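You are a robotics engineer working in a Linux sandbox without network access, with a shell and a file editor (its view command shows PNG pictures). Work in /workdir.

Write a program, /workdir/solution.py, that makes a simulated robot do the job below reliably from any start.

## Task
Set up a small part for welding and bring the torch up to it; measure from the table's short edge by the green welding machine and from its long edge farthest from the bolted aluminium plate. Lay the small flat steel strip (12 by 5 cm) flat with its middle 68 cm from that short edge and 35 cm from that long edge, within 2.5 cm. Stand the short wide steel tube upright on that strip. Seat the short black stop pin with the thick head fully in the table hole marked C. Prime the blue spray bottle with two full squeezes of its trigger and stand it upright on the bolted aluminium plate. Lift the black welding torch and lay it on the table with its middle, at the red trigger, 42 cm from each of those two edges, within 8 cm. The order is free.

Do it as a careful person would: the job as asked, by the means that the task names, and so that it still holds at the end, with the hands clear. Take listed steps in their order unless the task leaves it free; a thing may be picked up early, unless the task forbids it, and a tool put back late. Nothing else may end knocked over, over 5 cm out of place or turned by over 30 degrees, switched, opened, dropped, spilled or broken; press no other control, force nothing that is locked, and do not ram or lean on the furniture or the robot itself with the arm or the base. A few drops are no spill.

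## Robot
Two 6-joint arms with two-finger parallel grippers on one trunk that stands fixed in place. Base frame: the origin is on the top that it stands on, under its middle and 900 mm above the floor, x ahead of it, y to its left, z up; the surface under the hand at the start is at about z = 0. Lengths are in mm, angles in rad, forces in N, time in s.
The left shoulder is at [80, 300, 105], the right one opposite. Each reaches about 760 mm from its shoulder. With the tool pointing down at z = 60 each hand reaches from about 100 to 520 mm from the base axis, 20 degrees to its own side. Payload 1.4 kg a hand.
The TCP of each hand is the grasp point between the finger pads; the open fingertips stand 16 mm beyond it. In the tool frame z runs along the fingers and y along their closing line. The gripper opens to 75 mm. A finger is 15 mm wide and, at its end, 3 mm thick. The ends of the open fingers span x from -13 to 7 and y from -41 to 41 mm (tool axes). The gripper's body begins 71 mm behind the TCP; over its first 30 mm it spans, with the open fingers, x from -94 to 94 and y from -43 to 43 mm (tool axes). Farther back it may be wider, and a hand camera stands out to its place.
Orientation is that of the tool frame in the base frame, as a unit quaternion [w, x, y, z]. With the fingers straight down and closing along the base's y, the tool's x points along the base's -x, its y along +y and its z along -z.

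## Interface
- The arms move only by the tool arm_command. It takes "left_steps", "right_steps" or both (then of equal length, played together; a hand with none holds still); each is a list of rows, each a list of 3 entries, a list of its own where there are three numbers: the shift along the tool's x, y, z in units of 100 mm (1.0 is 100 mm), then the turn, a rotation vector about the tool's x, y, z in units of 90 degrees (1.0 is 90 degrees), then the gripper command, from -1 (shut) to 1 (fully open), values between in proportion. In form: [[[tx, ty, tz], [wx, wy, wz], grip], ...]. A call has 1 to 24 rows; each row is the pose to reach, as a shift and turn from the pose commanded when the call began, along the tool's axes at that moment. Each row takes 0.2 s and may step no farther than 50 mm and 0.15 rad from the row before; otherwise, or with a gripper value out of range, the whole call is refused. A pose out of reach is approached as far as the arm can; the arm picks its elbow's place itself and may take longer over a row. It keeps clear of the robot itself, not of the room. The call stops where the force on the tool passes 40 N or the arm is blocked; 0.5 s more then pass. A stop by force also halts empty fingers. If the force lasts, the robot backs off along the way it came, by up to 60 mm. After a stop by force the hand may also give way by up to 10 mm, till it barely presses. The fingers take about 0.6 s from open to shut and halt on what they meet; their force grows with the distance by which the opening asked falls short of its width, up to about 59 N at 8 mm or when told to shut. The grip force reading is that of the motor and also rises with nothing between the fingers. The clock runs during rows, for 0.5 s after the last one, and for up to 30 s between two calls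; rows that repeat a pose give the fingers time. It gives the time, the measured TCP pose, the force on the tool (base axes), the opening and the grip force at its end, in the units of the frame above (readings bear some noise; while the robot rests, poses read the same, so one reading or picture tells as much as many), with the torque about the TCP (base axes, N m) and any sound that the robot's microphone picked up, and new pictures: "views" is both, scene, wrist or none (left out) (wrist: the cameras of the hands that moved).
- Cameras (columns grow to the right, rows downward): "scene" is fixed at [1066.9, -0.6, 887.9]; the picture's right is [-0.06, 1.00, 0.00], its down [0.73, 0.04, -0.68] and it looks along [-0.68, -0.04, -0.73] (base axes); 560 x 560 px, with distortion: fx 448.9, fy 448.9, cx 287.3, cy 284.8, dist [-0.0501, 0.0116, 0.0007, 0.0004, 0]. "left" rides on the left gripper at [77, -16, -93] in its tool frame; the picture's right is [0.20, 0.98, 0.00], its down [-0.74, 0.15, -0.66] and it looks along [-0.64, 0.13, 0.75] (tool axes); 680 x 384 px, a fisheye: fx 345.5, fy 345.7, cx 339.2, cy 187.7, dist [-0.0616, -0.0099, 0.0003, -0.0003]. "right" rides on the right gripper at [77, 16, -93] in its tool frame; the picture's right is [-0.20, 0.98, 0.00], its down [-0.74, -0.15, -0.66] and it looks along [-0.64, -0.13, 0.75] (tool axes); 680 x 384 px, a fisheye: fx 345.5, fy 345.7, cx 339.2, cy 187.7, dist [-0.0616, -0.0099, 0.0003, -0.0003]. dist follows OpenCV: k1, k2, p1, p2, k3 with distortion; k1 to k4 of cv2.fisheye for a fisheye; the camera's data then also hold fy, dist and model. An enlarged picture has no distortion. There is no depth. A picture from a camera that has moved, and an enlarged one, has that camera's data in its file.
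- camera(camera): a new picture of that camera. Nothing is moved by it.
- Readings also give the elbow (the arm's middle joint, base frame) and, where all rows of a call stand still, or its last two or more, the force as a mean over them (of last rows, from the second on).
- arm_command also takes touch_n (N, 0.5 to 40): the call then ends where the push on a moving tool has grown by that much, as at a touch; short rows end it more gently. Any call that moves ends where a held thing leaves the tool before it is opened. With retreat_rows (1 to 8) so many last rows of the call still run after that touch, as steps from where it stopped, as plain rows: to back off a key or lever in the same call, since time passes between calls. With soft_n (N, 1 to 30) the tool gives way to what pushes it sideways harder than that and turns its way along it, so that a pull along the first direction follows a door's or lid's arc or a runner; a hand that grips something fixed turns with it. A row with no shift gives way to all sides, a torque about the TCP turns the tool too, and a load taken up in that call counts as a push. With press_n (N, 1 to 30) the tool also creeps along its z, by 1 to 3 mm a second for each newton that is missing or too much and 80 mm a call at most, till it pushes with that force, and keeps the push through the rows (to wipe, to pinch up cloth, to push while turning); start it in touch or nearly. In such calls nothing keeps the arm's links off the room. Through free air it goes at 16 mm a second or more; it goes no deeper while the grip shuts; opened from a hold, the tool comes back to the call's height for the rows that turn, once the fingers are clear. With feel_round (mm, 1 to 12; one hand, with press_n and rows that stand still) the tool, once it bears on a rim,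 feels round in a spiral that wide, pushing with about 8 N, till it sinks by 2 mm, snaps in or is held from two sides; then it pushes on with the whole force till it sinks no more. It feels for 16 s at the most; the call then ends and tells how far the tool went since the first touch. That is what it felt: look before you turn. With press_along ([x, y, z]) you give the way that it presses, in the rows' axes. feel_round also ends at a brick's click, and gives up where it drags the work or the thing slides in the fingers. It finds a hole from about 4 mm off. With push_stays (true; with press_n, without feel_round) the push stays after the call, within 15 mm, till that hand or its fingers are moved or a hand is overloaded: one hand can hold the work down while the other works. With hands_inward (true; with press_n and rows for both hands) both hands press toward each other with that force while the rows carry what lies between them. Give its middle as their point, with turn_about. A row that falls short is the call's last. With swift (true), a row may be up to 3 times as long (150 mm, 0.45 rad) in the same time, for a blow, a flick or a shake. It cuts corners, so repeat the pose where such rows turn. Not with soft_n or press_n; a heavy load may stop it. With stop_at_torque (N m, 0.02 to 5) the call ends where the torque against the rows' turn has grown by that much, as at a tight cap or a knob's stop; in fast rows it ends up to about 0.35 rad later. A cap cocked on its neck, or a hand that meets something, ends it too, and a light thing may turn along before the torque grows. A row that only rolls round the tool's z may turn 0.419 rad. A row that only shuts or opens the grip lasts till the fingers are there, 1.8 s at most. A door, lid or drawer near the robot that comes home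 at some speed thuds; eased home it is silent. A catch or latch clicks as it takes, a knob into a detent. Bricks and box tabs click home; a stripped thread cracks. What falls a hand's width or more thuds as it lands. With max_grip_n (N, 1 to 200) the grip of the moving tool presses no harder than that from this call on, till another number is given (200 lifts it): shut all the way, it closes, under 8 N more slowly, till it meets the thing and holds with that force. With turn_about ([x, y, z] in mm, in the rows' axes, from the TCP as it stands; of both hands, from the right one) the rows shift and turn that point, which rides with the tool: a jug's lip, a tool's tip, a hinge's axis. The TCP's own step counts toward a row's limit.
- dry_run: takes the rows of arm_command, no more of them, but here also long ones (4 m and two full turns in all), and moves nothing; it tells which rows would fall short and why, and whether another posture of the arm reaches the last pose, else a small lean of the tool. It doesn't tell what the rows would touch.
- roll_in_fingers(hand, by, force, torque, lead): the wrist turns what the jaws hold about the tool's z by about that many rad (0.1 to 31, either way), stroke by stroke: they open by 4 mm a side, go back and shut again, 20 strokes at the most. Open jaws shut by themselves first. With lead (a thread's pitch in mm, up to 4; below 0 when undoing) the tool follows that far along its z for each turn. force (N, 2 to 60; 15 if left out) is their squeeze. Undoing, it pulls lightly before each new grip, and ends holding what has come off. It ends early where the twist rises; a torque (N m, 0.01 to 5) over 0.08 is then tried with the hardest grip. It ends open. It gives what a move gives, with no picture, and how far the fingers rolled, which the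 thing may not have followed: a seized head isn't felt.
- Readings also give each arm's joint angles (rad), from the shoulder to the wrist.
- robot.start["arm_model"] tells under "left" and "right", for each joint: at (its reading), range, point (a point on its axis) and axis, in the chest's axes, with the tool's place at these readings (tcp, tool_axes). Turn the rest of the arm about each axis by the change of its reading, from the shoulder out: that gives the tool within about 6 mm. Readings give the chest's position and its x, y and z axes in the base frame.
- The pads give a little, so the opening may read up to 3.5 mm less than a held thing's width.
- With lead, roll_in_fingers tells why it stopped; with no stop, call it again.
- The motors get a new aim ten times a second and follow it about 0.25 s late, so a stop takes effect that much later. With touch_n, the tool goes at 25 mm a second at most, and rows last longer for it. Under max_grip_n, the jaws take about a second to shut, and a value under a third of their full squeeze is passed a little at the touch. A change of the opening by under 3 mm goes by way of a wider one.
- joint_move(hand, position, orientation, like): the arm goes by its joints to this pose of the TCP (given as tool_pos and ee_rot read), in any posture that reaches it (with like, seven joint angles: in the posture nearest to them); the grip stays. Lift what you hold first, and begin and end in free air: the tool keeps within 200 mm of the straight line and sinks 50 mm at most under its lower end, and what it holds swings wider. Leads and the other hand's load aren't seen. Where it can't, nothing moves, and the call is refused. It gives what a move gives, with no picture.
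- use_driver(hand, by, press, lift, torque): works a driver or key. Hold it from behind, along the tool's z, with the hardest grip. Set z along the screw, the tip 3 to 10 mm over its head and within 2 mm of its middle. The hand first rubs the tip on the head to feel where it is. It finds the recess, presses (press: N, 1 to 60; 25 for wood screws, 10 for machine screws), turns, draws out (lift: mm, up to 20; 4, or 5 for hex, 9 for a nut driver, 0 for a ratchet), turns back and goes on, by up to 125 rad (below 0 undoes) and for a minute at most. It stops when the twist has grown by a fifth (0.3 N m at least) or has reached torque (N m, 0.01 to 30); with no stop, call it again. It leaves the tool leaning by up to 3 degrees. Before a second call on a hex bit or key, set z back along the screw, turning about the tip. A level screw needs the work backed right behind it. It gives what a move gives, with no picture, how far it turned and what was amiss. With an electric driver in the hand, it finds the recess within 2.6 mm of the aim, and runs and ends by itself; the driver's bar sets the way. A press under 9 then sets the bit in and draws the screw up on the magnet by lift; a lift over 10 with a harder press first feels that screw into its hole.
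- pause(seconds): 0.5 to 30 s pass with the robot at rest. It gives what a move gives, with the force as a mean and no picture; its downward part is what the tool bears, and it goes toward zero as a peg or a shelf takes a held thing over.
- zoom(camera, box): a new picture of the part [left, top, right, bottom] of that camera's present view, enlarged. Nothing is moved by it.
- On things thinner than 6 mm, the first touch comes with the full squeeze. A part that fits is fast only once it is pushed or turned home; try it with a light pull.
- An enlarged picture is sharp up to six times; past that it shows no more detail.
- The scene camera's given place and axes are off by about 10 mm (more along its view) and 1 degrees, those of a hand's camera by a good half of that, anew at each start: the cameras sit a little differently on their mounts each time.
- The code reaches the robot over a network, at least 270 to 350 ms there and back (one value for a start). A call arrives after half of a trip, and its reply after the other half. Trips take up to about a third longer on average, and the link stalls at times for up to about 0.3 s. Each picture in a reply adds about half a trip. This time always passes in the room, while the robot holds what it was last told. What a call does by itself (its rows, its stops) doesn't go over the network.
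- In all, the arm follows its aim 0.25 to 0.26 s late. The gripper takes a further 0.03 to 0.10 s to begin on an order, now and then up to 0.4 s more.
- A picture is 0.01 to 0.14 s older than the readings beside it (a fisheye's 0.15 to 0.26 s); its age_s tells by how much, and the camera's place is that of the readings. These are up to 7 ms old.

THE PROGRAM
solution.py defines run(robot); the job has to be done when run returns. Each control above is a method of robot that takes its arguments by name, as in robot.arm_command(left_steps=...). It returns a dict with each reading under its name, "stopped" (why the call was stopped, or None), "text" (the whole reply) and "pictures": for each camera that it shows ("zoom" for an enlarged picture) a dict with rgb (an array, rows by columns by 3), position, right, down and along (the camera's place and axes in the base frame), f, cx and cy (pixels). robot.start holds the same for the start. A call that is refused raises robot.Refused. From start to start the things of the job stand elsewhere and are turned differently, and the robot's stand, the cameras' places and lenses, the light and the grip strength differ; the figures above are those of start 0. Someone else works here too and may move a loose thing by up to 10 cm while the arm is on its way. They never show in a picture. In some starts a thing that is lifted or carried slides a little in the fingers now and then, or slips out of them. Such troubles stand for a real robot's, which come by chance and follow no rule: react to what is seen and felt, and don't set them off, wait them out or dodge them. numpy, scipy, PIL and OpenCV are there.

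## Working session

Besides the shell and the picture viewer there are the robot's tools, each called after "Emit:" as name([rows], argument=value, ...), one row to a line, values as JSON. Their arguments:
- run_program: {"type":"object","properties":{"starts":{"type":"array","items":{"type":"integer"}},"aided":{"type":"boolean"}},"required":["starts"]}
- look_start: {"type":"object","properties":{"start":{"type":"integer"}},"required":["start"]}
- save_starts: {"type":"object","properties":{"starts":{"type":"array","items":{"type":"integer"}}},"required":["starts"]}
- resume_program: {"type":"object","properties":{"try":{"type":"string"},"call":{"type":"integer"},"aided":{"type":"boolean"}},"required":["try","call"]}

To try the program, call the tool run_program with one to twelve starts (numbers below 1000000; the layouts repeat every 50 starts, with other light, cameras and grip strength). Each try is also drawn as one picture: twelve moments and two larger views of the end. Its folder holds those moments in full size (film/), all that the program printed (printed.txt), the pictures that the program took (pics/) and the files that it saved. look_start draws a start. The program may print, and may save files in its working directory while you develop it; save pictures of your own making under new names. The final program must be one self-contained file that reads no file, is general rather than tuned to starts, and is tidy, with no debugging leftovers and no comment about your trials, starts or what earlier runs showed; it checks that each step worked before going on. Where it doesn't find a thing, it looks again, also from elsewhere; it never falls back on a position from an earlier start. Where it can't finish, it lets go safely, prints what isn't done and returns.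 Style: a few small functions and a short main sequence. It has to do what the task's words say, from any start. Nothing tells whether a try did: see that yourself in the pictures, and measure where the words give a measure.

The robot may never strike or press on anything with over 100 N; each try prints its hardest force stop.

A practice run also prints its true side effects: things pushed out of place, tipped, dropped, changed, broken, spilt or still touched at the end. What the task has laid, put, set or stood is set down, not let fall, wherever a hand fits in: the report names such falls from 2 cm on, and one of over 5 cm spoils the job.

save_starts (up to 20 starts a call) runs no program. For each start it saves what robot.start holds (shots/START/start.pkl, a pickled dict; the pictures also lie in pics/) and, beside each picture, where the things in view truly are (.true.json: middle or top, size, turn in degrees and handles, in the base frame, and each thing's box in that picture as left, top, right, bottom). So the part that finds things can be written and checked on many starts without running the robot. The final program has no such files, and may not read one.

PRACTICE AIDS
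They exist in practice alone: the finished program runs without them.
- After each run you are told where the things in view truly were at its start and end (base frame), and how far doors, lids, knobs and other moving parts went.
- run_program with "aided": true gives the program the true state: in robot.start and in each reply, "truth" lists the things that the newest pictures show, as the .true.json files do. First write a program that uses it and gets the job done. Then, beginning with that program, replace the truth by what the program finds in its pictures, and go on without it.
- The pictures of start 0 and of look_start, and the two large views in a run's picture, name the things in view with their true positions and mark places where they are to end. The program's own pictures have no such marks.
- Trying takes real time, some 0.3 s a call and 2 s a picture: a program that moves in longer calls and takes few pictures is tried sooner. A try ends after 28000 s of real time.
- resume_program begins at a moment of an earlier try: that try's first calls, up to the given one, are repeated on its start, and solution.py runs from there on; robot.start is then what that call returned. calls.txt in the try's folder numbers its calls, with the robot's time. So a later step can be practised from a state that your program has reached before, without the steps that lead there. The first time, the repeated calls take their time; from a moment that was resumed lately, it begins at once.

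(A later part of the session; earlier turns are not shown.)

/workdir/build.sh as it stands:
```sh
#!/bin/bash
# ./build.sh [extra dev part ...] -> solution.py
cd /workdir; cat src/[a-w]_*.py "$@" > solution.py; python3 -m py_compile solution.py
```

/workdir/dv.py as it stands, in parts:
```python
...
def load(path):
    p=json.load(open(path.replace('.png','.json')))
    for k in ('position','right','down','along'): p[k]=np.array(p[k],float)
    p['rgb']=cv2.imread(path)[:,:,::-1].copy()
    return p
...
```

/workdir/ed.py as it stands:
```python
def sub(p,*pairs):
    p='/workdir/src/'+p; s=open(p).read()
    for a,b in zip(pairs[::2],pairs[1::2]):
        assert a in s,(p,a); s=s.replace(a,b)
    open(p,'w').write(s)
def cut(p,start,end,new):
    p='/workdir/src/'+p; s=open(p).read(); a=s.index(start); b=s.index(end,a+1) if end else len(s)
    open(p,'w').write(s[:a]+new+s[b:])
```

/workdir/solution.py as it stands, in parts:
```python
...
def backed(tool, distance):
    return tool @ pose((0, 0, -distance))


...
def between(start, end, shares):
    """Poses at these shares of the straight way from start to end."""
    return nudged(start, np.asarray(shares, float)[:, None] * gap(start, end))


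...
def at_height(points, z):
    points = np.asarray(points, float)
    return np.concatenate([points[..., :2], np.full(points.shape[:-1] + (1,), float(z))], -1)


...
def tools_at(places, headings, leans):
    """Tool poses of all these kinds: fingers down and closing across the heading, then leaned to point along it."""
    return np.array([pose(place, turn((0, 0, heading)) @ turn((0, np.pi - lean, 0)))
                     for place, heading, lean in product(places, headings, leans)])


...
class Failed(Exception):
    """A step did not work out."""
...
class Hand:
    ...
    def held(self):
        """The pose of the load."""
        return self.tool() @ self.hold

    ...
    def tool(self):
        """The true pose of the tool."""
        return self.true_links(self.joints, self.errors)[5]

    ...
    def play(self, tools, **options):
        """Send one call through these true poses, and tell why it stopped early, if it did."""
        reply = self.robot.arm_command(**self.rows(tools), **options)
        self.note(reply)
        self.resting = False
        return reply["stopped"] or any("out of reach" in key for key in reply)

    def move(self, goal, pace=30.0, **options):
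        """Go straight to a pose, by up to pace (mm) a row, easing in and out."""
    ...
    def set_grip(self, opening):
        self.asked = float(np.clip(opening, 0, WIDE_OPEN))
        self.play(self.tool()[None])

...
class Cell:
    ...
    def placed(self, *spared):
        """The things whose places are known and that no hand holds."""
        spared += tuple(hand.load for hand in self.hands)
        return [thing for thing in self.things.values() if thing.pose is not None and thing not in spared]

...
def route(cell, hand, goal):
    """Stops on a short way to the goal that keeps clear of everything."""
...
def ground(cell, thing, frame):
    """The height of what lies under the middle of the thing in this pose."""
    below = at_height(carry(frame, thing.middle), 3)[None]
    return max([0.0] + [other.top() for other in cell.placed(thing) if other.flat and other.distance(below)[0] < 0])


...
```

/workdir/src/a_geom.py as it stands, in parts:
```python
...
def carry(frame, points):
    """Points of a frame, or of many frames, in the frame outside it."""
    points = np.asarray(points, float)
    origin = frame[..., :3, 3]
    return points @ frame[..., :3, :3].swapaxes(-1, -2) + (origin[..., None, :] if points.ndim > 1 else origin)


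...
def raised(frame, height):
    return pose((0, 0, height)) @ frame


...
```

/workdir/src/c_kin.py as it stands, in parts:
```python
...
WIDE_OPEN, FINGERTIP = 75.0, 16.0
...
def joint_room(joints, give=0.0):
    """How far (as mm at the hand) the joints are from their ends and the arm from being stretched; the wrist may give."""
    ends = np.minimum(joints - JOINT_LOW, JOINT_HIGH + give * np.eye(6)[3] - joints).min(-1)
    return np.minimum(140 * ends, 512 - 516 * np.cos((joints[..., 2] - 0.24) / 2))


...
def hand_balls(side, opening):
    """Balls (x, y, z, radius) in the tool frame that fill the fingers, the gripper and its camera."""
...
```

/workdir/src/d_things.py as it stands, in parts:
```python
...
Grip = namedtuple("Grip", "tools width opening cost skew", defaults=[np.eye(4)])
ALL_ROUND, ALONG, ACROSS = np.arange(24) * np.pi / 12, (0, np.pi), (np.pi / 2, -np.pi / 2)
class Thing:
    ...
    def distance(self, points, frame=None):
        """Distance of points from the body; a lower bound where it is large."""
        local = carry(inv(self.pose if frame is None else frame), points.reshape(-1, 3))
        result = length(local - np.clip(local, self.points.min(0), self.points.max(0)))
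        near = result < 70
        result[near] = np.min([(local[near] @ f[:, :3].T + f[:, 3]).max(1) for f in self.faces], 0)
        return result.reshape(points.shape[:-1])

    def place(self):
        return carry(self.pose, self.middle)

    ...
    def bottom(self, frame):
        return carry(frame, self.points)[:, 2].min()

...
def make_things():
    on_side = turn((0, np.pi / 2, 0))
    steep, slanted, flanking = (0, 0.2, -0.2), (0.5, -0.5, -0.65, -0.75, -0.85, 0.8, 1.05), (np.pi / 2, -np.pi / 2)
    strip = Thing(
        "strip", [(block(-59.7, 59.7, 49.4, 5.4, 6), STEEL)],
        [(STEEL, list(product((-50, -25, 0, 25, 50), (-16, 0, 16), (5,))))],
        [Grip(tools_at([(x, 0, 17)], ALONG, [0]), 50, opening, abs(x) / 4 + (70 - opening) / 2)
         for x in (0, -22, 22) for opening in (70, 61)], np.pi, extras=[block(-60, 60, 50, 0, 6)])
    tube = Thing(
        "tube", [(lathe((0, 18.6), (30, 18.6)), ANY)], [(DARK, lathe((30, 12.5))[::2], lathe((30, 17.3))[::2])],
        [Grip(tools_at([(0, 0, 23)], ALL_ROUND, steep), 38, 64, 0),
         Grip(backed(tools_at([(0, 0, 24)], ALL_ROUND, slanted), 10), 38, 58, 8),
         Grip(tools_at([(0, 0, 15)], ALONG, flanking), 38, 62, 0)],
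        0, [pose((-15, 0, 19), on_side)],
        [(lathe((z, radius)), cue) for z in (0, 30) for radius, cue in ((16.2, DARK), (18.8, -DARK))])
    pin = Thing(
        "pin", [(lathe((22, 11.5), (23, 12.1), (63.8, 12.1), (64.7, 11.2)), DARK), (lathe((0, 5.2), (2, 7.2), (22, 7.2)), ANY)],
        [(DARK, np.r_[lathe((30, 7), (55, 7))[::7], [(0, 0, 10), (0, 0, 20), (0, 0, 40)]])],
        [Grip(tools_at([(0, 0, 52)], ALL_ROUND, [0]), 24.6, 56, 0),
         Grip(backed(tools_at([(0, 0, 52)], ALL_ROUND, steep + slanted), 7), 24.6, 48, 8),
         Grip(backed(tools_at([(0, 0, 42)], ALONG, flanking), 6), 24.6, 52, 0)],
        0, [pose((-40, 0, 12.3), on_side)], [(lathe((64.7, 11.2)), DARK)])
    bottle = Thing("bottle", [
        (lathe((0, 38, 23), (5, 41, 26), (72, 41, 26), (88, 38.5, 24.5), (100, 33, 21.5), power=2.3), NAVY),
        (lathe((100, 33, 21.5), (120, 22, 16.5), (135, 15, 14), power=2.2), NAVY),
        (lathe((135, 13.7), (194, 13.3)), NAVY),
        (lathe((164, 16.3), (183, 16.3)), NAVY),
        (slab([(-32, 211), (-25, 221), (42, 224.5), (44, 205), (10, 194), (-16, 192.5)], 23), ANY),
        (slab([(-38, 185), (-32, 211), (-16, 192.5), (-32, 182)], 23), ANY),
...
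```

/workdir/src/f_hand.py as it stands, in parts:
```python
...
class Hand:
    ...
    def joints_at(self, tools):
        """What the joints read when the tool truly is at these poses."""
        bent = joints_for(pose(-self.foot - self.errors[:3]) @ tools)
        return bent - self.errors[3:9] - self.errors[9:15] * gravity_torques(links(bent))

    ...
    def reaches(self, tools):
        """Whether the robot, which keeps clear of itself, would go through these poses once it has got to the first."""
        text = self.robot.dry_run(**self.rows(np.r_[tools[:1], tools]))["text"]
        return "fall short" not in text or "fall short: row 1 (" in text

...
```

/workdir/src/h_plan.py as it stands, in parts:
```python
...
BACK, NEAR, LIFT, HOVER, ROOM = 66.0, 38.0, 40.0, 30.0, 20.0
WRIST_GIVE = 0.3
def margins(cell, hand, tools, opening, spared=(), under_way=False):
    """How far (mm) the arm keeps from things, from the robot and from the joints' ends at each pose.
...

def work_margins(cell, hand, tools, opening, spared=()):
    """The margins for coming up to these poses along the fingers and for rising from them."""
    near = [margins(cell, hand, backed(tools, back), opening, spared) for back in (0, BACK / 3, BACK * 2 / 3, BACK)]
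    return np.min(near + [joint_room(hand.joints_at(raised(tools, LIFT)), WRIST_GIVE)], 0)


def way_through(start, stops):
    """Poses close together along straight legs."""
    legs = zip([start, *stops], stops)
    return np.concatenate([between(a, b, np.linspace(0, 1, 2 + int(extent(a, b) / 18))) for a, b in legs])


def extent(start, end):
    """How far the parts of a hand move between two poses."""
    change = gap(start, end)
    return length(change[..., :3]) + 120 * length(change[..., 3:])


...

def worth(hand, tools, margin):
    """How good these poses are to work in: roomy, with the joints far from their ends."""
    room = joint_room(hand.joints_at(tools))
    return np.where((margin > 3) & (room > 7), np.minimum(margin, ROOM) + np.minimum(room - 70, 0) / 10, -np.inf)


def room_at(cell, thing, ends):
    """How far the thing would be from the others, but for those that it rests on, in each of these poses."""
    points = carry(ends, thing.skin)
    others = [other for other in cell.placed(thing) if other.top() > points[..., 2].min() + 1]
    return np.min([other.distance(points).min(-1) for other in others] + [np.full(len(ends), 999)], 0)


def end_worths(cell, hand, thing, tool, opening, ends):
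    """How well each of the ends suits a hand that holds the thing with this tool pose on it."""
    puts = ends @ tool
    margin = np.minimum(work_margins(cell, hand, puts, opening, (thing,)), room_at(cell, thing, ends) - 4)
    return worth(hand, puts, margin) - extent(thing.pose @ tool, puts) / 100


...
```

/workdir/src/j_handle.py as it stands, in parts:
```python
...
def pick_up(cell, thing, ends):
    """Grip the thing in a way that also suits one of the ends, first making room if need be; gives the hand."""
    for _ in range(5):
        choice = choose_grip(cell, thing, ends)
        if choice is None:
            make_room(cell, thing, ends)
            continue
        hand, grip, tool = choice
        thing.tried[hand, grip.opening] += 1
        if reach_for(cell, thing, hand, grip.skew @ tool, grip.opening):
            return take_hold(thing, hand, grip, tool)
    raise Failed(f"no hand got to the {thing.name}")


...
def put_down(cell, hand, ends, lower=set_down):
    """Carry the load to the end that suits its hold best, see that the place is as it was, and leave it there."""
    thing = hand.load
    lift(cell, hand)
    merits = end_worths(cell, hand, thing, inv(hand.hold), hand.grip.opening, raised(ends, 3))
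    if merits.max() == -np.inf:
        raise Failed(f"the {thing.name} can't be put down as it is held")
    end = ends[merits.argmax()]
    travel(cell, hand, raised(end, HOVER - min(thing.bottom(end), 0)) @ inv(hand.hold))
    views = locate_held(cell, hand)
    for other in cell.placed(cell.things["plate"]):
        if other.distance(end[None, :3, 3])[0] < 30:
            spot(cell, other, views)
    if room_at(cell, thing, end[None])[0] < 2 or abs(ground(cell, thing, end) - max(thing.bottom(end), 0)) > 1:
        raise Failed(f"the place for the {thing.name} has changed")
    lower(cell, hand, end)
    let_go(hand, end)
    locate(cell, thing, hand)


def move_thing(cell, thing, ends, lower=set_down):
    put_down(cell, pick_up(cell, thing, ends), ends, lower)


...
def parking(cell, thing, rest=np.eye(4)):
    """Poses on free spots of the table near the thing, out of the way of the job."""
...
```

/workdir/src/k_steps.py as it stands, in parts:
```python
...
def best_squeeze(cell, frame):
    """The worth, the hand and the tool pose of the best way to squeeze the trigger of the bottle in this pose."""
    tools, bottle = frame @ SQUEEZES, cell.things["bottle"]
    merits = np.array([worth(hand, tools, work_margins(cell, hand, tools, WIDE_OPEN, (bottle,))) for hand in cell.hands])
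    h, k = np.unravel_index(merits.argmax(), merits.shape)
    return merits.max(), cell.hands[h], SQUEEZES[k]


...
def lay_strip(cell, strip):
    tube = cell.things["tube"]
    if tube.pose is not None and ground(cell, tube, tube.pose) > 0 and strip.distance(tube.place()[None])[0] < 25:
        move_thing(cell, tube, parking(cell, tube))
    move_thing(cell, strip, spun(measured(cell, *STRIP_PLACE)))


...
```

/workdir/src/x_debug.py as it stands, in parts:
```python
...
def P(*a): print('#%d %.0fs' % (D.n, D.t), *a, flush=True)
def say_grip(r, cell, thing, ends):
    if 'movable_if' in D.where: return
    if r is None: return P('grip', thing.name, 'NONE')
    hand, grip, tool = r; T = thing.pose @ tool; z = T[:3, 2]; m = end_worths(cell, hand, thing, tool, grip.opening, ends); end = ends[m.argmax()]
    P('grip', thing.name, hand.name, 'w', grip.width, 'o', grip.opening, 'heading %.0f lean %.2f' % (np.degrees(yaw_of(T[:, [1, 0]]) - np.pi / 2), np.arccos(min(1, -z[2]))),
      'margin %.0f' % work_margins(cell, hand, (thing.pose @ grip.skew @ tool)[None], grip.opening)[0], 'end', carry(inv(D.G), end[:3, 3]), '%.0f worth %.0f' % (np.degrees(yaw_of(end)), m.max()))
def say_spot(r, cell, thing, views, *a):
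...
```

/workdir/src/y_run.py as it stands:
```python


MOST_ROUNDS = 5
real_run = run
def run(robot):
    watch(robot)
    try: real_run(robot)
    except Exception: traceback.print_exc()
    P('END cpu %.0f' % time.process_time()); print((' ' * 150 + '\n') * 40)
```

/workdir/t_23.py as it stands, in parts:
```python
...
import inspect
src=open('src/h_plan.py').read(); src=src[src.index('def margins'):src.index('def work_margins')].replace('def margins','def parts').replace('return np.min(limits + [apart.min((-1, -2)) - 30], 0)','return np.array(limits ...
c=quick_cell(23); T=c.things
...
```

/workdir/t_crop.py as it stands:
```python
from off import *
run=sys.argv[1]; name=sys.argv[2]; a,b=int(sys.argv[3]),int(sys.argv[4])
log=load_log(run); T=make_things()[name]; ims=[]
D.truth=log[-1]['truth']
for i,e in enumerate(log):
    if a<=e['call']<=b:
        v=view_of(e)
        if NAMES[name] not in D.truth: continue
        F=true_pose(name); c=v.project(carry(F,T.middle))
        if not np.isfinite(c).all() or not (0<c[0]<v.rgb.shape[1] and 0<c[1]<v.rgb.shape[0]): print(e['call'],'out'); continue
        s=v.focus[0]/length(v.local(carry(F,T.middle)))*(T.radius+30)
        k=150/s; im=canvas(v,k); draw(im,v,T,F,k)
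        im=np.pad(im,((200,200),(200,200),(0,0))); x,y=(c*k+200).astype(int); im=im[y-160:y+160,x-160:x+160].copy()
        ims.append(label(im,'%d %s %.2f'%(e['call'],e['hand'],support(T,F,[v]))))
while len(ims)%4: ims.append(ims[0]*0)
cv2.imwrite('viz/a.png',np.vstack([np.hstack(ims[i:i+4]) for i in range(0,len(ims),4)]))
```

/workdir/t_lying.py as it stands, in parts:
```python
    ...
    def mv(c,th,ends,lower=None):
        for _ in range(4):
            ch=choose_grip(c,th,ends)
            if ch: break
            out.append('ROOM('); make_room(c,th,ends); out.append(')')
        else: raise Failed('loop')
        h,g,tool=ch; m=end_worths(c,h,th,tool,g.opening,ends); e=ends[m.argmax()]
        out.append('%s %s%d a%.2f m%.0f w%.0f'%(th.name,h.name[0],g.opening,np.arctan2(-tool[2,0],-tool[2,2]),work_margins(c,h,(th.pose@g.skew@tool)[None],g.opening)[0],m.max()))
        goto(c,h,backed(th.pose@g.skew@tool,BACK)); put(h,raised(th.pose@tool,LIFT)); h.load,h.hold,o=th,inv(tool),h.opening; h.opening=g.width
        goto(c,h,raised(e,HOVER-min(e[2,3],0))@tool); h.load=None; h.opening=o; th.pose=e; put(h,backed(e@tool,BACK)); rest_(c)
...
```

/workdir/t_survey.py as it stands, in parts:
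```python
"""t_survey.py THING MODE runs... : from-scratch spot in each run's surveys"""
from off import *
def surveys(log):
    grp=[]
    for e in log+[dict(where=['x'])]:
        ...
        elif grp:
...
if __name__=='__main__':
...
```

```bash
cd /workdir && python3 - <<'E'
from ed import *
sub('d_things.py','''slanted, flanking = (0, 0.2, -0.2), (0.5, -0.5, -0.65, -0.75, -0.85, 0.8, 1.05), (np.pi / 2, -np.pi / 2)
''','''slanted = (0, 0.2, -0.2), (0.5, -0.5, -0.65, -0.75, -0.85, 0.8, 1.05)
    flanking = (1.3, 1.57, 1.85, -1.3, -1.57, -1.85)
''',
'''         Grip(tools_at([(0, 0, 15)], ALONG, flanking), 38, 62, 0)],''',
'''         *(Grip(backed(tools_at([(0, 0, 15)], ALONG, flanking), 7), 38, opening, 0) for opening in (62, 50))],''',
'''         Grip(backed(tools_at([(0, 0, 42)], ALONG, flanking), 6), 24.6, 52, 0)],''',
'''         *(Grip(backed(tools_at([(0, 0, 35), (0, 0, 50)], ALONG, flanking), back), 24.6, opening, back / 4)
           for back, opening in ((6, 52), (6, 37), (13, 44)))],''')
sub('k_steps.py','''    tube = cell.things["tube"]
    if tube.pose is not None and ground(cell, tube, tube.pose) > 0 and strip.distance(tube.place()[None])[0] < 25:
        move_thing(cell, tube, parking(cell, tube))
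''','')
sub('j_handle.py','''first making room if need be; gives the hand."""
''','''first making room if need be; gives the hand."""
    for other in cell.placed(thing):
        if thing.flat and thing.distance(at_height(other.place(), 3)[None])[0] < 0:
            move_thing(cell, other, parking(cell, other))
''')
E
cat > src/y_drop.py <<'E'


DROP = {'pin': 0.5, 'tube': 0.5}
real_travel = travel
def travel(cell, hand, goal):
    if hand.load and hand.load.name in DROP:
        share = DROP.pop(hand.load.name); stop = route(cell, hand, goal)[0]; start = hand.tool()
        hand.move(between(start, stop, [share * 0.7])[0], 25)
        P('FORCED DROP', hand.load.name, hand.load.bottom(hand.held()))
        hand.asked = hand.opening + 10
        hand.play(between(hand.tool(), between(start, stop, [share])[0], [0.5, 1]))
        hand.set_grip(0)
        raise Failed('dropped on purpose')
    return real_travel(cell, hand, goal)
E
sed -i 's/MOST_ROUNDS = 5/MOST_ROUNDS = 7/' src/y_run.py
./build.sh src/x_debug.py src/y_drop.py src/y_run.py && python3 -m pyflakes solution.py; export OMP_NUM_THREADS=1; (timeout 550 python3 t_lying.py pin 0 16 > /tmp/pin.txt 2>&1 &  timeout 550 python3 t_plan.py > /tmp/tube.txt 2>&1; wait); cat /tmp/pin.txt /tmp/tube.txt
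```

```text
25 [313.1 -80.9] 114 5s pin r48 a-0.75 m12 w-1 r2 r2 r2
19 [ 203.7 -128.1] -179 327s ROOM( pin r44 a1.85 m10 w19 r2 r2 ) ROOM( pin r48 a1.05 m12 w17 r2 r3 ) pin r56 a0.00 m16 w19 r2
11 [ 207.3 -128.3] 132 22s ROOM( pin r48 a1.05 m11 w16 r2 r2 ) pin r56 a0.00 m16 w18 r2
0 15s r2 bottle r75 m14 w17 sql20 strip r70 m10 w10 r2 tube r64 m13 w6 r2 pin r56 m16 w18 r2 torch l70 m17 w18 r2 r2 r2
1 10s r2 r3 bottle r75 m20 w17 sqr18 strip r70 m10 w10 r2 tube r64 m13 w6 pin r56 m16 w18 r2 torch l70 m17 w18 r2 r2 r2
2 12s r2 bottle r75 m20 w17 sql19 strip r70 m10 w10 r2 tube r64 m13 w6 pin r56 m16 w18 r2 torch l70 m17 w18 r3 r2 r2
3 13s bottle r75 m19 w16 sql20 strip r70 m10 w10 r2 tube r64 m13 w6 r2 pin r56 m16 w18 r2 torch l70 m17 w18 r2
4 13s r3 r3 bottle r75 m20 w16 sqr18 strip r70 m10 w9 r2 tube r64 m13 w6 pin r56 m16 w18 r2 torch l70 m17 w18 r2 r2 r2
5 18s r2 r3 bottle l75 m18 w16 r2 sqr20 strip r70 m10 w2 tube r64 m13 w6 pin r56 m16 w18 r2 torch l70 m17 w18 r2 r2 r2
6 16s r2 bottle r75 m20 w17 sqr19 strip r70 m5 w10 r2 tube r64 m13 w6 r2 pin r56 m16 w18 r2 torch l70 m17 w18 r2 r2 r2
7 17s r3 r3 bottle r75 m10 w14 sql20 strip r70 m10 w10 r2 tube r64 m13 w6 r2 pin r56 m16 w18 r2 torch l70 m17 w18 r2 r2 r2
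8 17s r2 r3 bottle r75 m10 w15 r2 sql20 strip r70 m10 w10 r2 tube r64 m13 w6 r2 pin r56 m16 w18 r2 torch l70 m17 w18 r2 r2 r2
9 22s r3 r3 bottle r75 m20 w17 sql20 strip r70 m10 w10 r2 tube r64 m13 w6 pin r56 m16 w18 r2 torch l70 m17 w18 r2 r2 r2
10 16s bottle l75 m20 w17 sqr20 strip r70 m10 w10 r2 tube r64 m13 w6 r2 pin r56 m16 w18 r2 torch l70 m17 w18 r2
11 14s r2 bottle r75 m20 w18 sqr19 strip r70 m10 w10 r2 tube r64 m13 w6 r2 pin r56 m16 w18 r2 torch l70 m17 w18 r2 r2 r2
12 17s r2 bottle r75 m10 w13 r3 sql20 strip r70 m10 w6 r3 tube r64 m13 w6 r2 pin r56 m16 w18 r2 torch l70 m17 w18 r2 r2 r2
13 17s r2 r2 bottle r75 m10 w15 r2 r2 sql20 strip r70 m5 w10 r2 tube r64 m13 w6 pin r56 m16 w18 r2 torch l70 m17 w18 r3 r2 r3
14 18s r2 r3 bottle r75 m20 w17 sql20 strip r70 m10 w10 r2 tube r64 m13 w6 r2 pin r56 m16 w18 r2 torch l70 m17 w18 r2 r2 r2
15 18s r2 r3 bottle r75 m14 w15 sql20 strip r70 m6 w10 r2 tube r64 m13 w6 pin r56 m16 w18 r2 torch l70 m17 w18 r2 r2 r2
16 15s r2 bottle l48 m6 w17 sql20 strip r70 m10 w10 r2 tube r64 m13 w5 r3 pin r56 m16 w18 r2 torch l70 m17 w18 r2
17 18s r2 bottle r75 m10 w16 r2 sql20 strip l70 m7 w12 r2 r3 r2 tube r64 m13 w6 r2 pin r56 m16 w18 r2 torch l70 m17 w18 r2 r2 r2
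18 21s r2 r2 bottle r75 m10 w15 r2 r2 sql20 strip r70 m5 w10 r2 tube r64 m13 w6 pin r56 m16 w18 r2 torch l70 m17 w18 r3 r2 r3
19 14s r2 bottle r75 m20 w18 sql20 strip r70 m10 w10 r2 tube r64 m13 w6 r2 pin r56 m16 w18 r2 torch l70 m17 w18 r2 r2 r2
20 18s r2 bottle r75 m10 w15 r2 sql20 strip r70 m10 w3 r2 r3 tube r64 m13 w6 pin r56 m16 w18 r2 torch l70 m17 w18 r2 r2 r2
21 17s r2 bottle r75 m20 w17 sql20 strip r70 m5 w10 r2 r2 tube r64 m13 w6 r2 pin r56 m16 w18 r2 torch l70 m17 w18 r2
22 15s r2 r3 bottle r75 m10 w16 sql20 strip r70 m10 w10 r2 tube r64 m13 w6 pin r56 m16 w18 r2 torch l70 m17 w18 r2 r2 r2
23 16s r3 r3 bottle r48 m6 w17 r2 sqr20 strip r70 m10 w10 r2 tube r64 m13 w6 r2 pin r56 m16 w18 r2 torch l70 m17 w18 r3 r2 r3
24 16s bottle l75 m20 w17 sqr20 strip r70 m5 w10 r2 r2 tube r64 m13 w6 r2 pin r56 m16 w18 r2 torch l70 m17 w18 r2
25 18s r2 bottle l48 m6 w17 sql20 strip r70 m4 w10 r2 r2 tube r64 m13 w6 r2 pin r56 m16 w18 r2 torch l70 m17 w18 r2
26 14s r3 r3 bottle r75 m20 w17 sql20 strip r70 m10 w9 r2 tube r64 m13 w6 r2 pin r56 m16 w18 r2 torch l70 m17 w18 r2 r2 r2
27 16s r2 r3 bottle r75 m20 w17 r2 sql20 strip r70 m10 w10 r2 tube r64 m13 w6 r2 pin r56 m16 w18 r2 torch l70 m17 w18 r2 r2 r2
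28 20s r2 bottle r75 m10 w15 r3 sql20 strip r70 m10 w2 r3 tube r64 m13 w6 pin r56 m16 w18 r2 torch l70 m17 w18 r2 r2 r2
29 16s r2 bottle r75 m20 w17 sqr19 strip r70 m10 w10 r2 tube r64 m13 w5 r2 pin r56 m16 w18 r2 torch l70 m17 w18 r2 r2 r2
python3.13: No module named pyflakes
```

```bash
cd /workdir && python3 - <<'E'
from ed import *
cut('h_plan.py','def work_margins(','def way_through(','')
cut('h_plan.py','def worth(','def room_at(','''def worth(cell, hand, tools, opening, spared=(), room=ROOM):
    """How good these poses are to come up to, work in and rise from: roomy, with the joints far from their ends."""
    balls, slack = hand_balls(hand.side, opening), joint_room(hand.joints_at(tools))
    usable = (slack > 7) & ((carry(tools, balls[:, :3])[..., 2] - balls[:, 3]).min(-1) > -0.5)
    margin, tools = np.zeros(len(tools)), tools[usable]
    if len(tools):
        near = [margins(cell, hand, backed(tools, back), opening, spared) for back in np.linspace(0, BACK, 4)]
        margin[usable] = np.min(near + [joint_room(hand.joints_at(raised(tools, LIFT)), WRIST_GIVE)], 0)
    margin = np.minimum(margin, np.minimum(room, ROOM))
    return np.where(margin > 3, margin + np.minimum(slack - 70, 0) / 10, -np.inf)


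''')
cut('h_plan.py','def end_worths(',None,'''def end_worths(cell, hand, thing, tool, opening, ends, room):
    """How well each of the ends, with this room round it, suits a hand that holds the thing with this tool pose on it."""
    return worth(cell, hand, ends @ tool, opening, (thing,), room - 4) - extent(thing.pose @ tool, ends @ tool) / 100


def choose_grip(cell, thing, ends):
    """The hand, the grip and the tool pose on the thing with the most room for moving it to one of the ends, or None."""
    options, best, room = [], (-np.inf, None), room_at(cell, thing, ends)
    for hand, grip in product(cell.hands, thing.grips):
        picks = thing.pose @ grip.skew @ grip.tools
        merit = worth(cell, hand, picks, grip.opening) - extent(hand.tool(), picks) / 100
        merit -= grip.cost + 3 * thing.tried[hand, grip.opening]
        options += [(merit[k], hand, grip, grip.tools[k]) for k in np.nonzero(np.isfinite(merit))[0]]
    for merit, hand, grip, tool in sorted(options, key=first, reverse=True):
        if merit + ROOM > best[0]:
            total = merit + end_worths(cell, hand, thing, tool, grip.opening, ends, room).max()
            pick = thing.pose @ grip.skew @ tool
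            if total > best[0] and hand.reaches(np.array([backed(pick, back) for back in (BACK, NEAR, -3)])):
                best = total, (hand, grip, tool)
    return best[1]
''')
sub('j_handle.py','''    merits = end_worths(cell, hand, thing, inv(hand.hold), hand.grip.opening, raised(ends, 3))
''','''    merits = end_worths(cell, hand, thing, inv(hand.hold), hand.grip.opening, raised(ends, 3), room_at(cell, thing, ends))
''')
sub('k_steps.py','worth(hand, tools, work_margins(cell, hand, tools, WIDE_OPEN, (bottle,)))','worth(cell, hand, tools, WIDE_OPEN, (bottle,))')
sub('x_debug.py','grip.opening, ends); end','grip.opening, ends, room_at(cell, thing, ends)); end',"'margin %.0f' % work_margins(","'margin %.0f' % worth(")
E
sed -i 's/g.opening,ends); e=/g.opening,ends,room_at(c,th,ends)); e=/; s/work_margins/worth/' t_plan.py t_lying.py
export OMP_NUM_THREADS=1; (timeout 500 python3 t_lying.py pin 0 16 > /tmp/pin.txt 2>&1 &  timeout 500 python3 t_plan.py 0 5 16 17 23 25 28 > /tmp/tube.txt 2>&1; timeout 400 python3 t_lying.py tube 0 8 >> /tmp/tube.txt 2>&1; wait); cat /tmp/pin.txt /tmp/tube.txt
```

```text
25 [313.1 -80.9] 114 4s pin r48 a-0.75 m12 w-1 r2 r2 r2
19 [ 203.7 -128.1] -179 40s ROOM( pin r44 a1.85 m10 w19 r2 r2 ) ROOM( pin r48 a1.05 m8 w17 r2 r3 ) pin r56 a0.00 m14 w19 r2
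11 [ 207.3 -128.3] 132 7s ROOM( pin r48 a1.05 m11 w16 r2 r2 ) pin r56 a0.00 m14 w18 r2
25 [296.  -37.7] -170 45s ROOM( FAILED no hand can move the pin from where it is
0 [306.  -49.1] -42 3s pin l48 a-0.75 m4 w-7 r2 r2
3 [ 366.4 -169.8] -64 7s ROOM( pin l48 a-0.85 m6 w1 r2 ) pin r56 a0.00 m16 w19 r2
21 [ 294.4 -118.5] -98 39s ROOM( pin r37 a1.85 m5 w18 r2 r2 ) pin l48 a-0.75 m11 w-5 r2
17 [378.1 -14. ] 104 44s ROOM( FAILED no hand can move the pin from where it is
9 [ 312.5 -170.8] -126 36s ROOM( pin r52 a1.85 m11 w18 r2 r2 ) pin l48 a-0.75 m7 w-6 r3 r2
7 [ 311.9 -161.3] -161 41s ROOM( pin r52 a1.57 m14 w19 r2 r2 ) ROOM( pin r48 a1.05 m8 w16 r2 r2 ) pin r56 a0.00 m14 w19 r2
17 [ 378.9 -128.3] -72 3s pin l48 a-0.75 m12 w-6 r3 r2
12 [373.1 -26.8] -48 63s ROOM( FAILED no hand can move the pin from where it is
19 [ 373.8 -164. ] 163 40s ROOM( pin r52 a1.57 m14 w18 r2 r2 ) ROOM( pin r48 a1.05 m8 w17 r2 r3 ) pin r56 a0.00 m14 w19 r2
3 [291.1  17.9] 11 5s pin r48 a-0.75 m6 w-1 r3 r2 r2
6 [ 213.9 -160.9] 156 45s ROOM( pin r37 a1.57 m7 w19 r2 r2 r2 ) ROOM( pin r48 a1.05 m9 w16 r2 r2 ) pin r56 a0.00 m14 w19 r2
23 [ 344.6 -133.8] 169 39s ROOM( pin r52 a1.57 m14 w19 r2 ) ROOM( pin r48 a1.05 m8 w16 r2 ) pin r56 a0.00 m14 w19 r2
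0 14s r2 bottle r75 m12 w17 sql20 strip r70 m10 w10 r2 tube r64 m13 w6 r2 pin r56 m15 w18 r2 torch l70 m16 w18 r2 r2 r2
5 13s r2 r3 bottle l75 m15 w16 r2 sqr20 strip r70 m10 w2 tube r64 m13 w6 pin r56 m15 w18 r2 torch l70 m16 w18 r2 r2 r2
16 10s r2 bottle l48 m6 w17 sql20 strip r70 m10 w10 r2 tube r64 m13 w5 r3 pin r56 m14 w18 r2 torch l70 m17 w18 r2
17 15s r2 bottle r75 m10 w16 r2 sql20 strip l70 m5 w12 r2 r3 r2 tube r64 m13 w6 r2 pin r56 m15 w18 r2 torch l70 m16 w18 r2 r2 r2
23 18s r3 r3 bottle r48 m0 w17 r2 sqr20 strip r70 m10 w10 r2 tube r64 m13 w6 r2 pin r56 m16 w18 r2 torch l70 m16 w18 r3 r2 r3
25 18s r2 bottle l48 m6 w17 sql20 strip r70 m4 w10 r2 r2 tube r64 m13 w6 r2 pin r56 m14 w18 r2 torch l70 m17 w18 r2
28 17s r2 bottle r75 m10 w15 r3 sql20 strip r70 m10 w2 r3 tube r64 m13 w6 pin r56 m15 w18 r2 torch l70 m16 w18 r2 r2 r2
25 [ 177.8 -188.6] 114 32s ROOM( tube r62 a-1.57 m12 w17 r2 r2 r2 ) tube r58 a-0.75 m10 w13 r2 r2 r2
19 [  97.1 -139.5] 83 34s ROOM( tube r62 a-1.57 m5 w10 r2 r3 ) tube r58 a-0.75 m2 w10 r2 r3 r2
25 [199.1 -96.4] -27 31s ROOM( tube r62 a-1.57 m4 w18 r2 r2 ) tube r58 a-0.75 m10 w12 r2 r2 r2
5 [ 164.8 -102.2] 55 37s ROOM( tube r62 a-1.30 m5 w16 r2 r2 ) tube r58 a-0.75 m10 w11 r2 r2 r2
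25 [ 236. -155.] 141 44s ROOM( tube r62 a1.57 m4 w16 r2 r3 r2 ) ROOM( pin l56 a0.00 m16 w19 r2 ) tube l58 a-0.65 m9 w-0 r2 r2
20 [ 315.6 -175.7] -64 7s ROOM( pin l56 a0.00 m15 w19 r2 ) tube l58 a-0.75 m8 w-4 r2
21 [308.3 -10.4] 121 4s tube r58 a-0.75 m4 w11 r3 r2
17 [ 143.  -140.7] -159 8s ROOM( pin l56 a0.00 m15 w19 r2 ) tube l58 a-0.75 m3 w-5 r3
```

```bash
cd /workdir && ./build.sh src/x_debug.py src/y_drop.py src/y_run.py && python3 -c "import ast;ast.parse(open('solution.py').read())"
```

```text
(no output)
```

Emit:
run_program(starts=[16,23,25,13], aided=true)

```text
start 16: the program ran to its end; ended at 1098 s after 506 calls; force stops 0; side effects: none; picture: runs/022_start16/film.png
truly, at the start (base frame, mm): welding torch middle [404.0, 138.0, 17.0], turned 118.0 degrees; welding table top [300.0, 40.0, 0.0], turned -90.0 degrees; short stop pin middle [230.0, 50.0, 32.0], turned -90.0 degrees; fixture hole marked C top [332.0, -137.0, -22.0], turned -90.0 degrees; steel coupon middle [293.0, -119.0, 3.0], turned 0.0 degrees; tube offcut middle [171.0, -213.0, 15.0], turned 179.0 degrees; anti-spatter spray middle [442.0, -209.0, 112.0], turned 23.0 degrees; anti-spatter spray trigger middle [414.0, -222.0, 180.0], turned to -0.0 degrees (shut 0.0, open 20.0); aluminium adapter plate top [596.0, 24.0, 13.0], turned -90.0 degrees; low bench clamp pad middle [509.0, -349.0, 88.0], turned to -0.0 degrees (shut -25.0, open 35.0); pendant power switch middle [262.0, -264.0, 64.0], turned to 12.0 degrees (shut -12.0, open 12.0); emergency stop button middle [262.0, -379.0, 79.0], slid to 0.0 (shut 0.0, open 5.0); pliers handle middle [420.0, 472.0, 125.0], turned to 0.1 degrees (shut 0.0, open 24.0); welding pliers middle [390.0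, 480.0, 107.0], turned -13.0 degrees; voltage trim knob middle [222.0, -264.0, 71.0], turned to -0.0 degrees (shut -90.0, open 90.0); torch trigger middle [414.0, 141.0, 17.0], turned to -0.0 degrees (shut 0.0, open 9.0)
truly, at the end (base frame, mm): welding torch middle [322.0, 234.0, 17.0], turned 96.0 degrees; welding table top [300.0, 40.0, 0.0], turned -90.0 degrees; short stop pin middle [332.0, -138.0, 10.0], turned -142.0 degrees; fixture hole marked C top [332.0, -137.0, -22.0], turned -90.0 degrees; steel coupon middle [250.0, -30.0, 3.0], turned 15.0 degrees; tube offcut middle [251.0, -32.0, 21.0], turned 178.0 degrees; anti-spatter spray middle [529.0, -9.0, 125.0], turned 10.0 degrees; anti-spatter spray trigger middle [499.0, -14.0, 193.0], turned to -0.0 degrees (shut 0.0, open 20.0); aluminium adapter plate top [596.0, 24.0, 13.0], turned -90.0 degrees; voltage trim knob middle [222.0, -264.0, 71.0], turned to -0.0 degrees (shut -90.0, open 90.0); clear button middle [183.0, -309.0, 63.0], slid to -0.0 (shut 0.0, open 2.0); arc enable button middle [182.0, -274.0, 61.0], slid to -0.0 (shut 0.0, open 2.0); gas test button middle [185.0, -344.0, 61.0], slid to -0.0 (shut 0.0, open 2.0); pendant power switch middle [262.0, -264.0, 64.0], turned to 12.0 degrees (shut -12.0, open 12.0); emergency stop button middle [262.0, -379.0, 79.0], slid to 0.0 (shut 0.0, open 5.0); jog direction switch middle [227.0, -380.0, 64.0], turned to -12.0 degrees (shut -12.0, open 12.0)
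truly, parts that move: anti-spatter spray trigger turns from 0 (shut) to 20 (open) degrees: -0 at the start, -0 to 20 on the way, -0 at the end; low bench clamp pad turns from -25 (shut) to 35 (open) degrees: -0 at the start, -0 to -0 on the way, -0 at the end; pendant power switch turns from -12 (shut) to 12 (open) degrees: 12 at the start, 12 to 12 on the way, 12 at the end; emergency stop button slides from 0 (shut) to 5 (open) mm: 0 at the start, 0 to 0 on the way, 0 at the end; pliers handle turns from 0 (shut) to 24 (open) degrees: 0.1 at the start, 0.1 to 0.1 on the way, 0.1 at the end; voltage trim knob turns from -90 (shut) to 90 (open) degrees: -0 at the start, -0 to -0 on the way, -0 at the end; torch trigger turns from 0 (shut) to 9 (open) degrees: -0 at the start, -0 to -0 on the way, -0 at the end; jog direction switch turns from -12 (shut) to 12 (open) degrees: -12 at the start, -12 to -12 on the way, -12 at the end

start 23: the program ran to its end; ended at 2779 s after 842 calls; force stops 0; side effects: spatter spray tipped; picture: runs/022_start23/film.png
truly, at the start (base frame, mm): welding torch middle [404.0, 38.0, 17.0], turned 118.0 degrees; welding table top [300.0, -60.0, 0.0], turned -90.0 degrees; short stop pin middle [230.0, -50.0, 32.0], turned -90.0 degrees; fixture hole marked C top [332.0, -237.0, -22.0], turned -90.0 degrees; steel coupon middle [288.0, -206.0, 3.0], turned 0.0 degrees; tube offcut middle [150.0, -233.0, 15.0], turned 93.0 degrees; anti-spatter spray middle [362.0, -298.0, 112.0], turned -89.0 degrees; anti-spatter spray trigger middle [361.0, -267.0, 180.0], turned to -0.0 degrees (shut 0.0, open 20.0); aluminium adapter plate top [596.0, -76.0, 13.0], turned -90.0 degrees; pliers handle middle [420.0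, 372.0, 125.0], turned to 0.1 degrees (shut 0.0, open 24.0); welding pliers middle [390.0, 380.0, 107.0], turned -13.0 degrees; torch nozzle middle [337.0, -103.0, 17.0], turned 118.0 degrees; steel tool stand middle [403.0, 391.0, 59.0], turned -58.0 degrees; pendant power switch middle [262.0, -364.0, 64.0], turned to 12.0 degrees (shut -12.0, open 12.0); torch trigger middle [414.0, 41.0, 17.0], turned to -0.0 degrees (shut 0.0, open 9.0); voltage trim knob middle [222.0, -364.0, 71.0], turned to -0.0 degrees (shut -90.0, open 90.0)
truly, at the end (base frame, mm): welding torch middle [404.0, 38.0, 17.0], turned 118.0 degrees; welding table top [300.0, -60.0, 0.0], turned -90.0 degrees; short stop pin middle [332.0, -238.0, 10.0], turned 68.0 degrees; fixture hole marked C top [332.0, -237.0, -22.0], turned -90.0 degrees; steel coupon middle [250.0, -131.0, 3.0], turned 15.0 degrees; tube offcut middle [256.0, 42.0, 15.0], turned 98.0 degrees; anti-spatter spray middle [471.0, -150.0, 32.0], turned -59.0 degrees; anti-spatter spray trigger middle [398.0, -159.0, 20.0], turned to -0.0 degrees (shut 0.0, open 20.0); aluminium adapter plate top [596.0, -76.0, 13.0], turned -90.0 degrees; voltage trim knob middle [222.0, -364.0, 71.0], turned to -0.0 degrees (shut -90.0, open 90.0); pendant power switch middle [262.0, -364.0, 64.0], turned to 12.0 degrees (shut -12.0, open 12.0); arc enable button middle [182.0, -374.0, 61.0], slid to -0.0 (shut 0.0, open 2.0); clear button middle [183.0, -409.0, 63.0], slid to -0.0 (shut 0.0, open 2.0); control pendant middle [231.0, -425.0, 33.0], turned -88.0 degrees; gas test button middle [185.0, -444.0, 61.0], slid to -0.0 (shut 0.0, open 2.0); torch trigger middle [414.0, 41.0, 17.0], turned to -0.0 degrees (shut 0.0, open 9.0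)
truly, parts that move: anti-spatter spray trigger turns from 0 (shut) to 20 (open) degrees: -0 at the start, -0 to 20 on the way, -0 at the end; pliers handle turns from 0 (shut) to 24 (open) degrees: 0.1 at the start, 0.1 to 0.1 on the way, 0.1 at the end; pendant power switch turns from -12 (shut) to 12 (open) degrees: 12 at the start, 12 to 12 on the way, 12 at the end; torch trigger turns from 0 (shut) to 9 (open) degrees: -0 at the start, -0 to -0 on the way, -0 at the end; voltage trim knob turns from -90 (shut) to 90 (open) degrees: -0 at the start, -0 to -0 on the way, -0 at the end; emergency stop button slides from 0 (shut) to 5 (open) mm: 0 at the start, 0 to 0 on the way, 0 at the end; clear button slides from 0 (shut) to 2 (open) mm: -0 at the start, -0 to -0 on the way, -0 at the end; arc enable button slides from 0 (shut) to 2 (open) mm: -0 at the start, -0 to -0 on the way, -0 at the end

start 25: the program ran to its end; ended at 2373 s after 513 calls; force stops 0; side effects: spatter spray tipped; spatter spray trigger was pressed out of turn; picture: runs/022_start25/film.png
truly, at the start (base frame, mm): welding torch middle [404.0, 138.0, 17.0], turned 118.0 degrees; welding table top [300.0, 40.0, 0.0], turned -90.0 degrees; short stop pin middle [230.0, 50.0, 32.0], turned -90.0 degrees; fixture hole marked C top [332.0, -137.0, -22.0], turned -90.0 degrees; steel coupon middle [246.0, -160.0, 3.0], turned 0.0 degrees; tube offcut middle [183.0, -108.0, 15.0], turned 88.0 degrees; anti-spatter spray middle [383.0, -237.0, 112.0], turned 49.0 degrees; anti-spatter spray trigger middle [363.0, -261.0, 180.0], turned to -0.0 degrees (shut 0.0, open 20.0); aluminium adapter plate top [596.0, 24.0, 13.0], turned -90.0 degrees; emergency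 stop button middle [262.0, -379.0, 79.0], slid to 0.0 (shut 0.0, open 5.0); low bench clamp pad middle [509.0, -349.0, 88.0], turned to -0.0 degrees (shut -25.0, open 35.0); jog direction switch middle [227.0, -380.0, 64.0], turned to -12.0 degrees (shut -12.0, open 12.0); pliers handle middle [420.0, 472.0, 125.0], turned to 0.1 degrees (shut 0.0, open 24.0); low bench clamp arm middle [552.0, -430.0, 86.0], turned to 0.1 degrees (shut 0.0, open 28.0); welding pliers middle [390.0, 480.0, 107.0], turned -13.0 degrees; torch trigger middle [414.0, 141.0, 17.0], turned to -0.0 degrees (shut 0.0, open 9.0)
truly, at the end (base frame, mm): welding torch middle [404.0, 138.0, 17.0], turned 118.0 degrees; welding table top [300.0, 40.0, 0.0], turned -90.0 degrees; short stop pin middle [155.0, 296.0, 13.0], turned 98.0 degrees; fixture hole marked C top [332.0, -137.0, -22.0], turned -90.0 degrees; steel coupon middle [249.0, -31.0, 3.0], turned 15.0 degrees; tube offcut middle [248.0, -31.0, 21.0], turned 81.0 degrees; anti-spatter spray middle [450.0, 73.0, 48.0], turned 57.0 degrees; anti-spatter spray trigger middle [378.0, 85.0, 57.0], turned to -0.0 degrees (shut 0.0, open 20.0); aluminium adapter plate top [596.0, 24.0, 13.0], turned -90.0 degrees; torch nozzle middle [336.0, -3.0, 17.0], turned 118.0 degrees; torch trigger middle [413.0, 141.0, 17.0], turned to -0.0 degrees (shut 0.0, open 9.0); welding pliers middle [390.0, 480.0, 107.0], turned -13.0 degrees; pliers handle middle [420.0, 472.0, 125.0], turned to 0.1 degrees (shut 0.0, open 24.0); steel tool stand middle [403.0, 491.0, 59.0], turned -58.0 degrees; pendant power switch middle [262.0, -264.0, 64.0], turned to 12.0 degrees (shut -12.0, open 12.0); voltage trim knob middle [222.0, -264.0, 71.0], turned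 to -0.0 degrees (shut -90.0, open 90.0)
truly, parts that move: anti-spatter spray trigger turns from 0 (shut) to 20 (open) degrees: -0 at the start, -0 to 20 on the way, -0 at the end; emergency stop button slides from 0 (shut) to 5 (open) mm: 0 at the start, 0 to 0 on the way, 0 at the end; low bench clamp pad turns from -25 (shut) to 35 (open) degrees: -0 at the start, -0 to -0 on the way, -0 at the end; jog direction switch turns from -12 (shut) to 12 (open) degrees: -12 at the start, -12 to -12 on the way, -12 at the end; pliers handle turns from 0 (shut) to 24 (open) degrees: 0.1 at the start, 0.1 to 0.1 on the way, 0.1 at the end; low bench clamp arm turns from 0 (shut) to 28 (open) degrees: 0.1 at the start, 0.1 to 0.1 on the way, 0.1 at the end; torch trigger turns from 0 (shut) to 9 (open) degrees: -0 at the start, -0 to -0 on the way, -0 at the end; pendant power switch turns from -12 (shut) to 12 (open) degrees: 12 at the start, 12 to 12 on the way, 12 at the end

start 13: the program ran to its end; ended at 1787 s after 681 calls; force stops 0; side effects: none; picture: runs/022_start13/film.png
truly, at the start (base frame, mm): welding torch middle [404.0, 38.0, 17.0], turned 118.0 degrees; welding table top [300.0, -60.0, 0.0], turned -90.0 degrees; short stop pin middle [230.0, -50.0, 32.0], turned -90.0 degrees; fixture hole marked C top [332.0, -237.0, -22.0], turned -90.0 degrees; steel coupon middle [245.0, -268.0, 3.0], turned 0.0 degrees; tube offcut middle [180.0, -210.0, 15.0], turned -90.0 degrees; anti-spatter spray middle [385.0, -365.0, 112.0], turned -63.0 degrees; anti-spatter spray trigger middle [371.0, -338.0, 180.0], turned to -0.0 degrees (shut 0.0, open 20.0); aluminium adapter plate top [596.0, -76.0, 13.0], turned -90.0 degrees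; pliers handle middle [420.0, 372.0, 125.0], turned to 0.1 degrees (shut 0.0, open 24.0); welding pliers middle [390.0, 380.0, 107.0], turned -13.0 degrees; steel tool stand middle [403.0, 391.0, 59.0], turned -58.0 degrees; torch nozzle middle [337.0, -103.0, 17.0], turned 118.0 degrees; pendant power switch middle [262.0, -364.0, 64.0], turned to 12.0 degrees (shut -12.0, open 12.0); voltage trim knob middle [222.0, -364.0, 71.0], turned to -0.0 degrees (shut -90.0, open 90.0); low bench clamp pad middle [509.0, -449.0, 88.0], turned to -0.0 degrees (shut -25.0, open 35.0)
truly, at the end (base frame, mm): welding torch middle [324.0, 134.0, 17.0], turned 96.0 degrees; welding table top [300.0, -60.0, 0.0], turned -90.0 degrees; short stop pin middle [332.0, -238.0, 10.0], turned -49.0 degrees; fixture hole marked C top [332.0, -237.0, -22.0], turned -90.0 degrees; steel coupon middle [250.0, -130.0, 3.0], turned 15.0 degrees; tube offcut middle [250.0, -130.0, 21.0], turned -98.0 degrees; anti-spatter spray middle [586.0, -103.0, 125.0], turned 135.0 degrees; anti-spatter spray trigger middle [607.0, -125.0, 193.0], turned to -0.0 degrees (shut 0.0, open 20.0); aluminium adapter plate top [596.0, -76.0, 13.0], turned -90.0 degrees; voltage trim knob middle [222.0, -364.0, 71.0], turned to -0.0 degrees (shut -90.0, open 90.0); pendant power switch middle [262.0, -364.0, 64.0], turned to 12.0 degrees (shut -12.0, open 12.0); arc enable button middle [182.0, -374.0, 61.0], slid to -0.0 (shut 0.0, open 2.0); clear button middle [183.0, -409.0, 63.0], slid to -0.0 (shut 0.0, open 2.0); welding pliers middle [390.0, 380.0, 107.0], turned -13.0 degrees; control pendant middle [231.0, -425.0, 33.0], turned -88.0 degrees; gas test button middle [185.0, -444.0, 61.0], slid to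 -0.0 (shut 0.0, open 2.0)
truly, parts that move: anti-spatter spray trigger turns from 0 (shut) to 20 (open) degrees: -0 at the start, -0 to 20 on the way, -0 at the end; pliers handle turns from 0 (shut) to 24 (open) degrees: 0.1 at the start, 0.1 to 0.1 on the way, 0.1 at the end; pendant power switch turns from -12 (shut) to 12 (open) degrees: 12 at the start, 12 to 12 on the way, 12 at the end; voltage trim knob turns from -90 (shut) to 90 (open) degrees: -0 at the start, -0 to -0 on the way, -0 at the end; low bench clamp pad turns from -25 (shut) to 35 (open) degrees: -0 at the start, -0 to -0 on the way, -0 at the end; torch trigger turns from 0 (shut) to 9 (open) degrees: -0 at the start, -0 to -0 on the way, -0 at the end; emergency stop button slides from 0 (shut) to 5 (open) mm: 0 at the start, 0 to 0 on the way, 0 at the end; jog direction switch turns from -12 (shut) to 12 (open) degrees: -12 at the start, -12 to -12 on the way, -12 at the end
```

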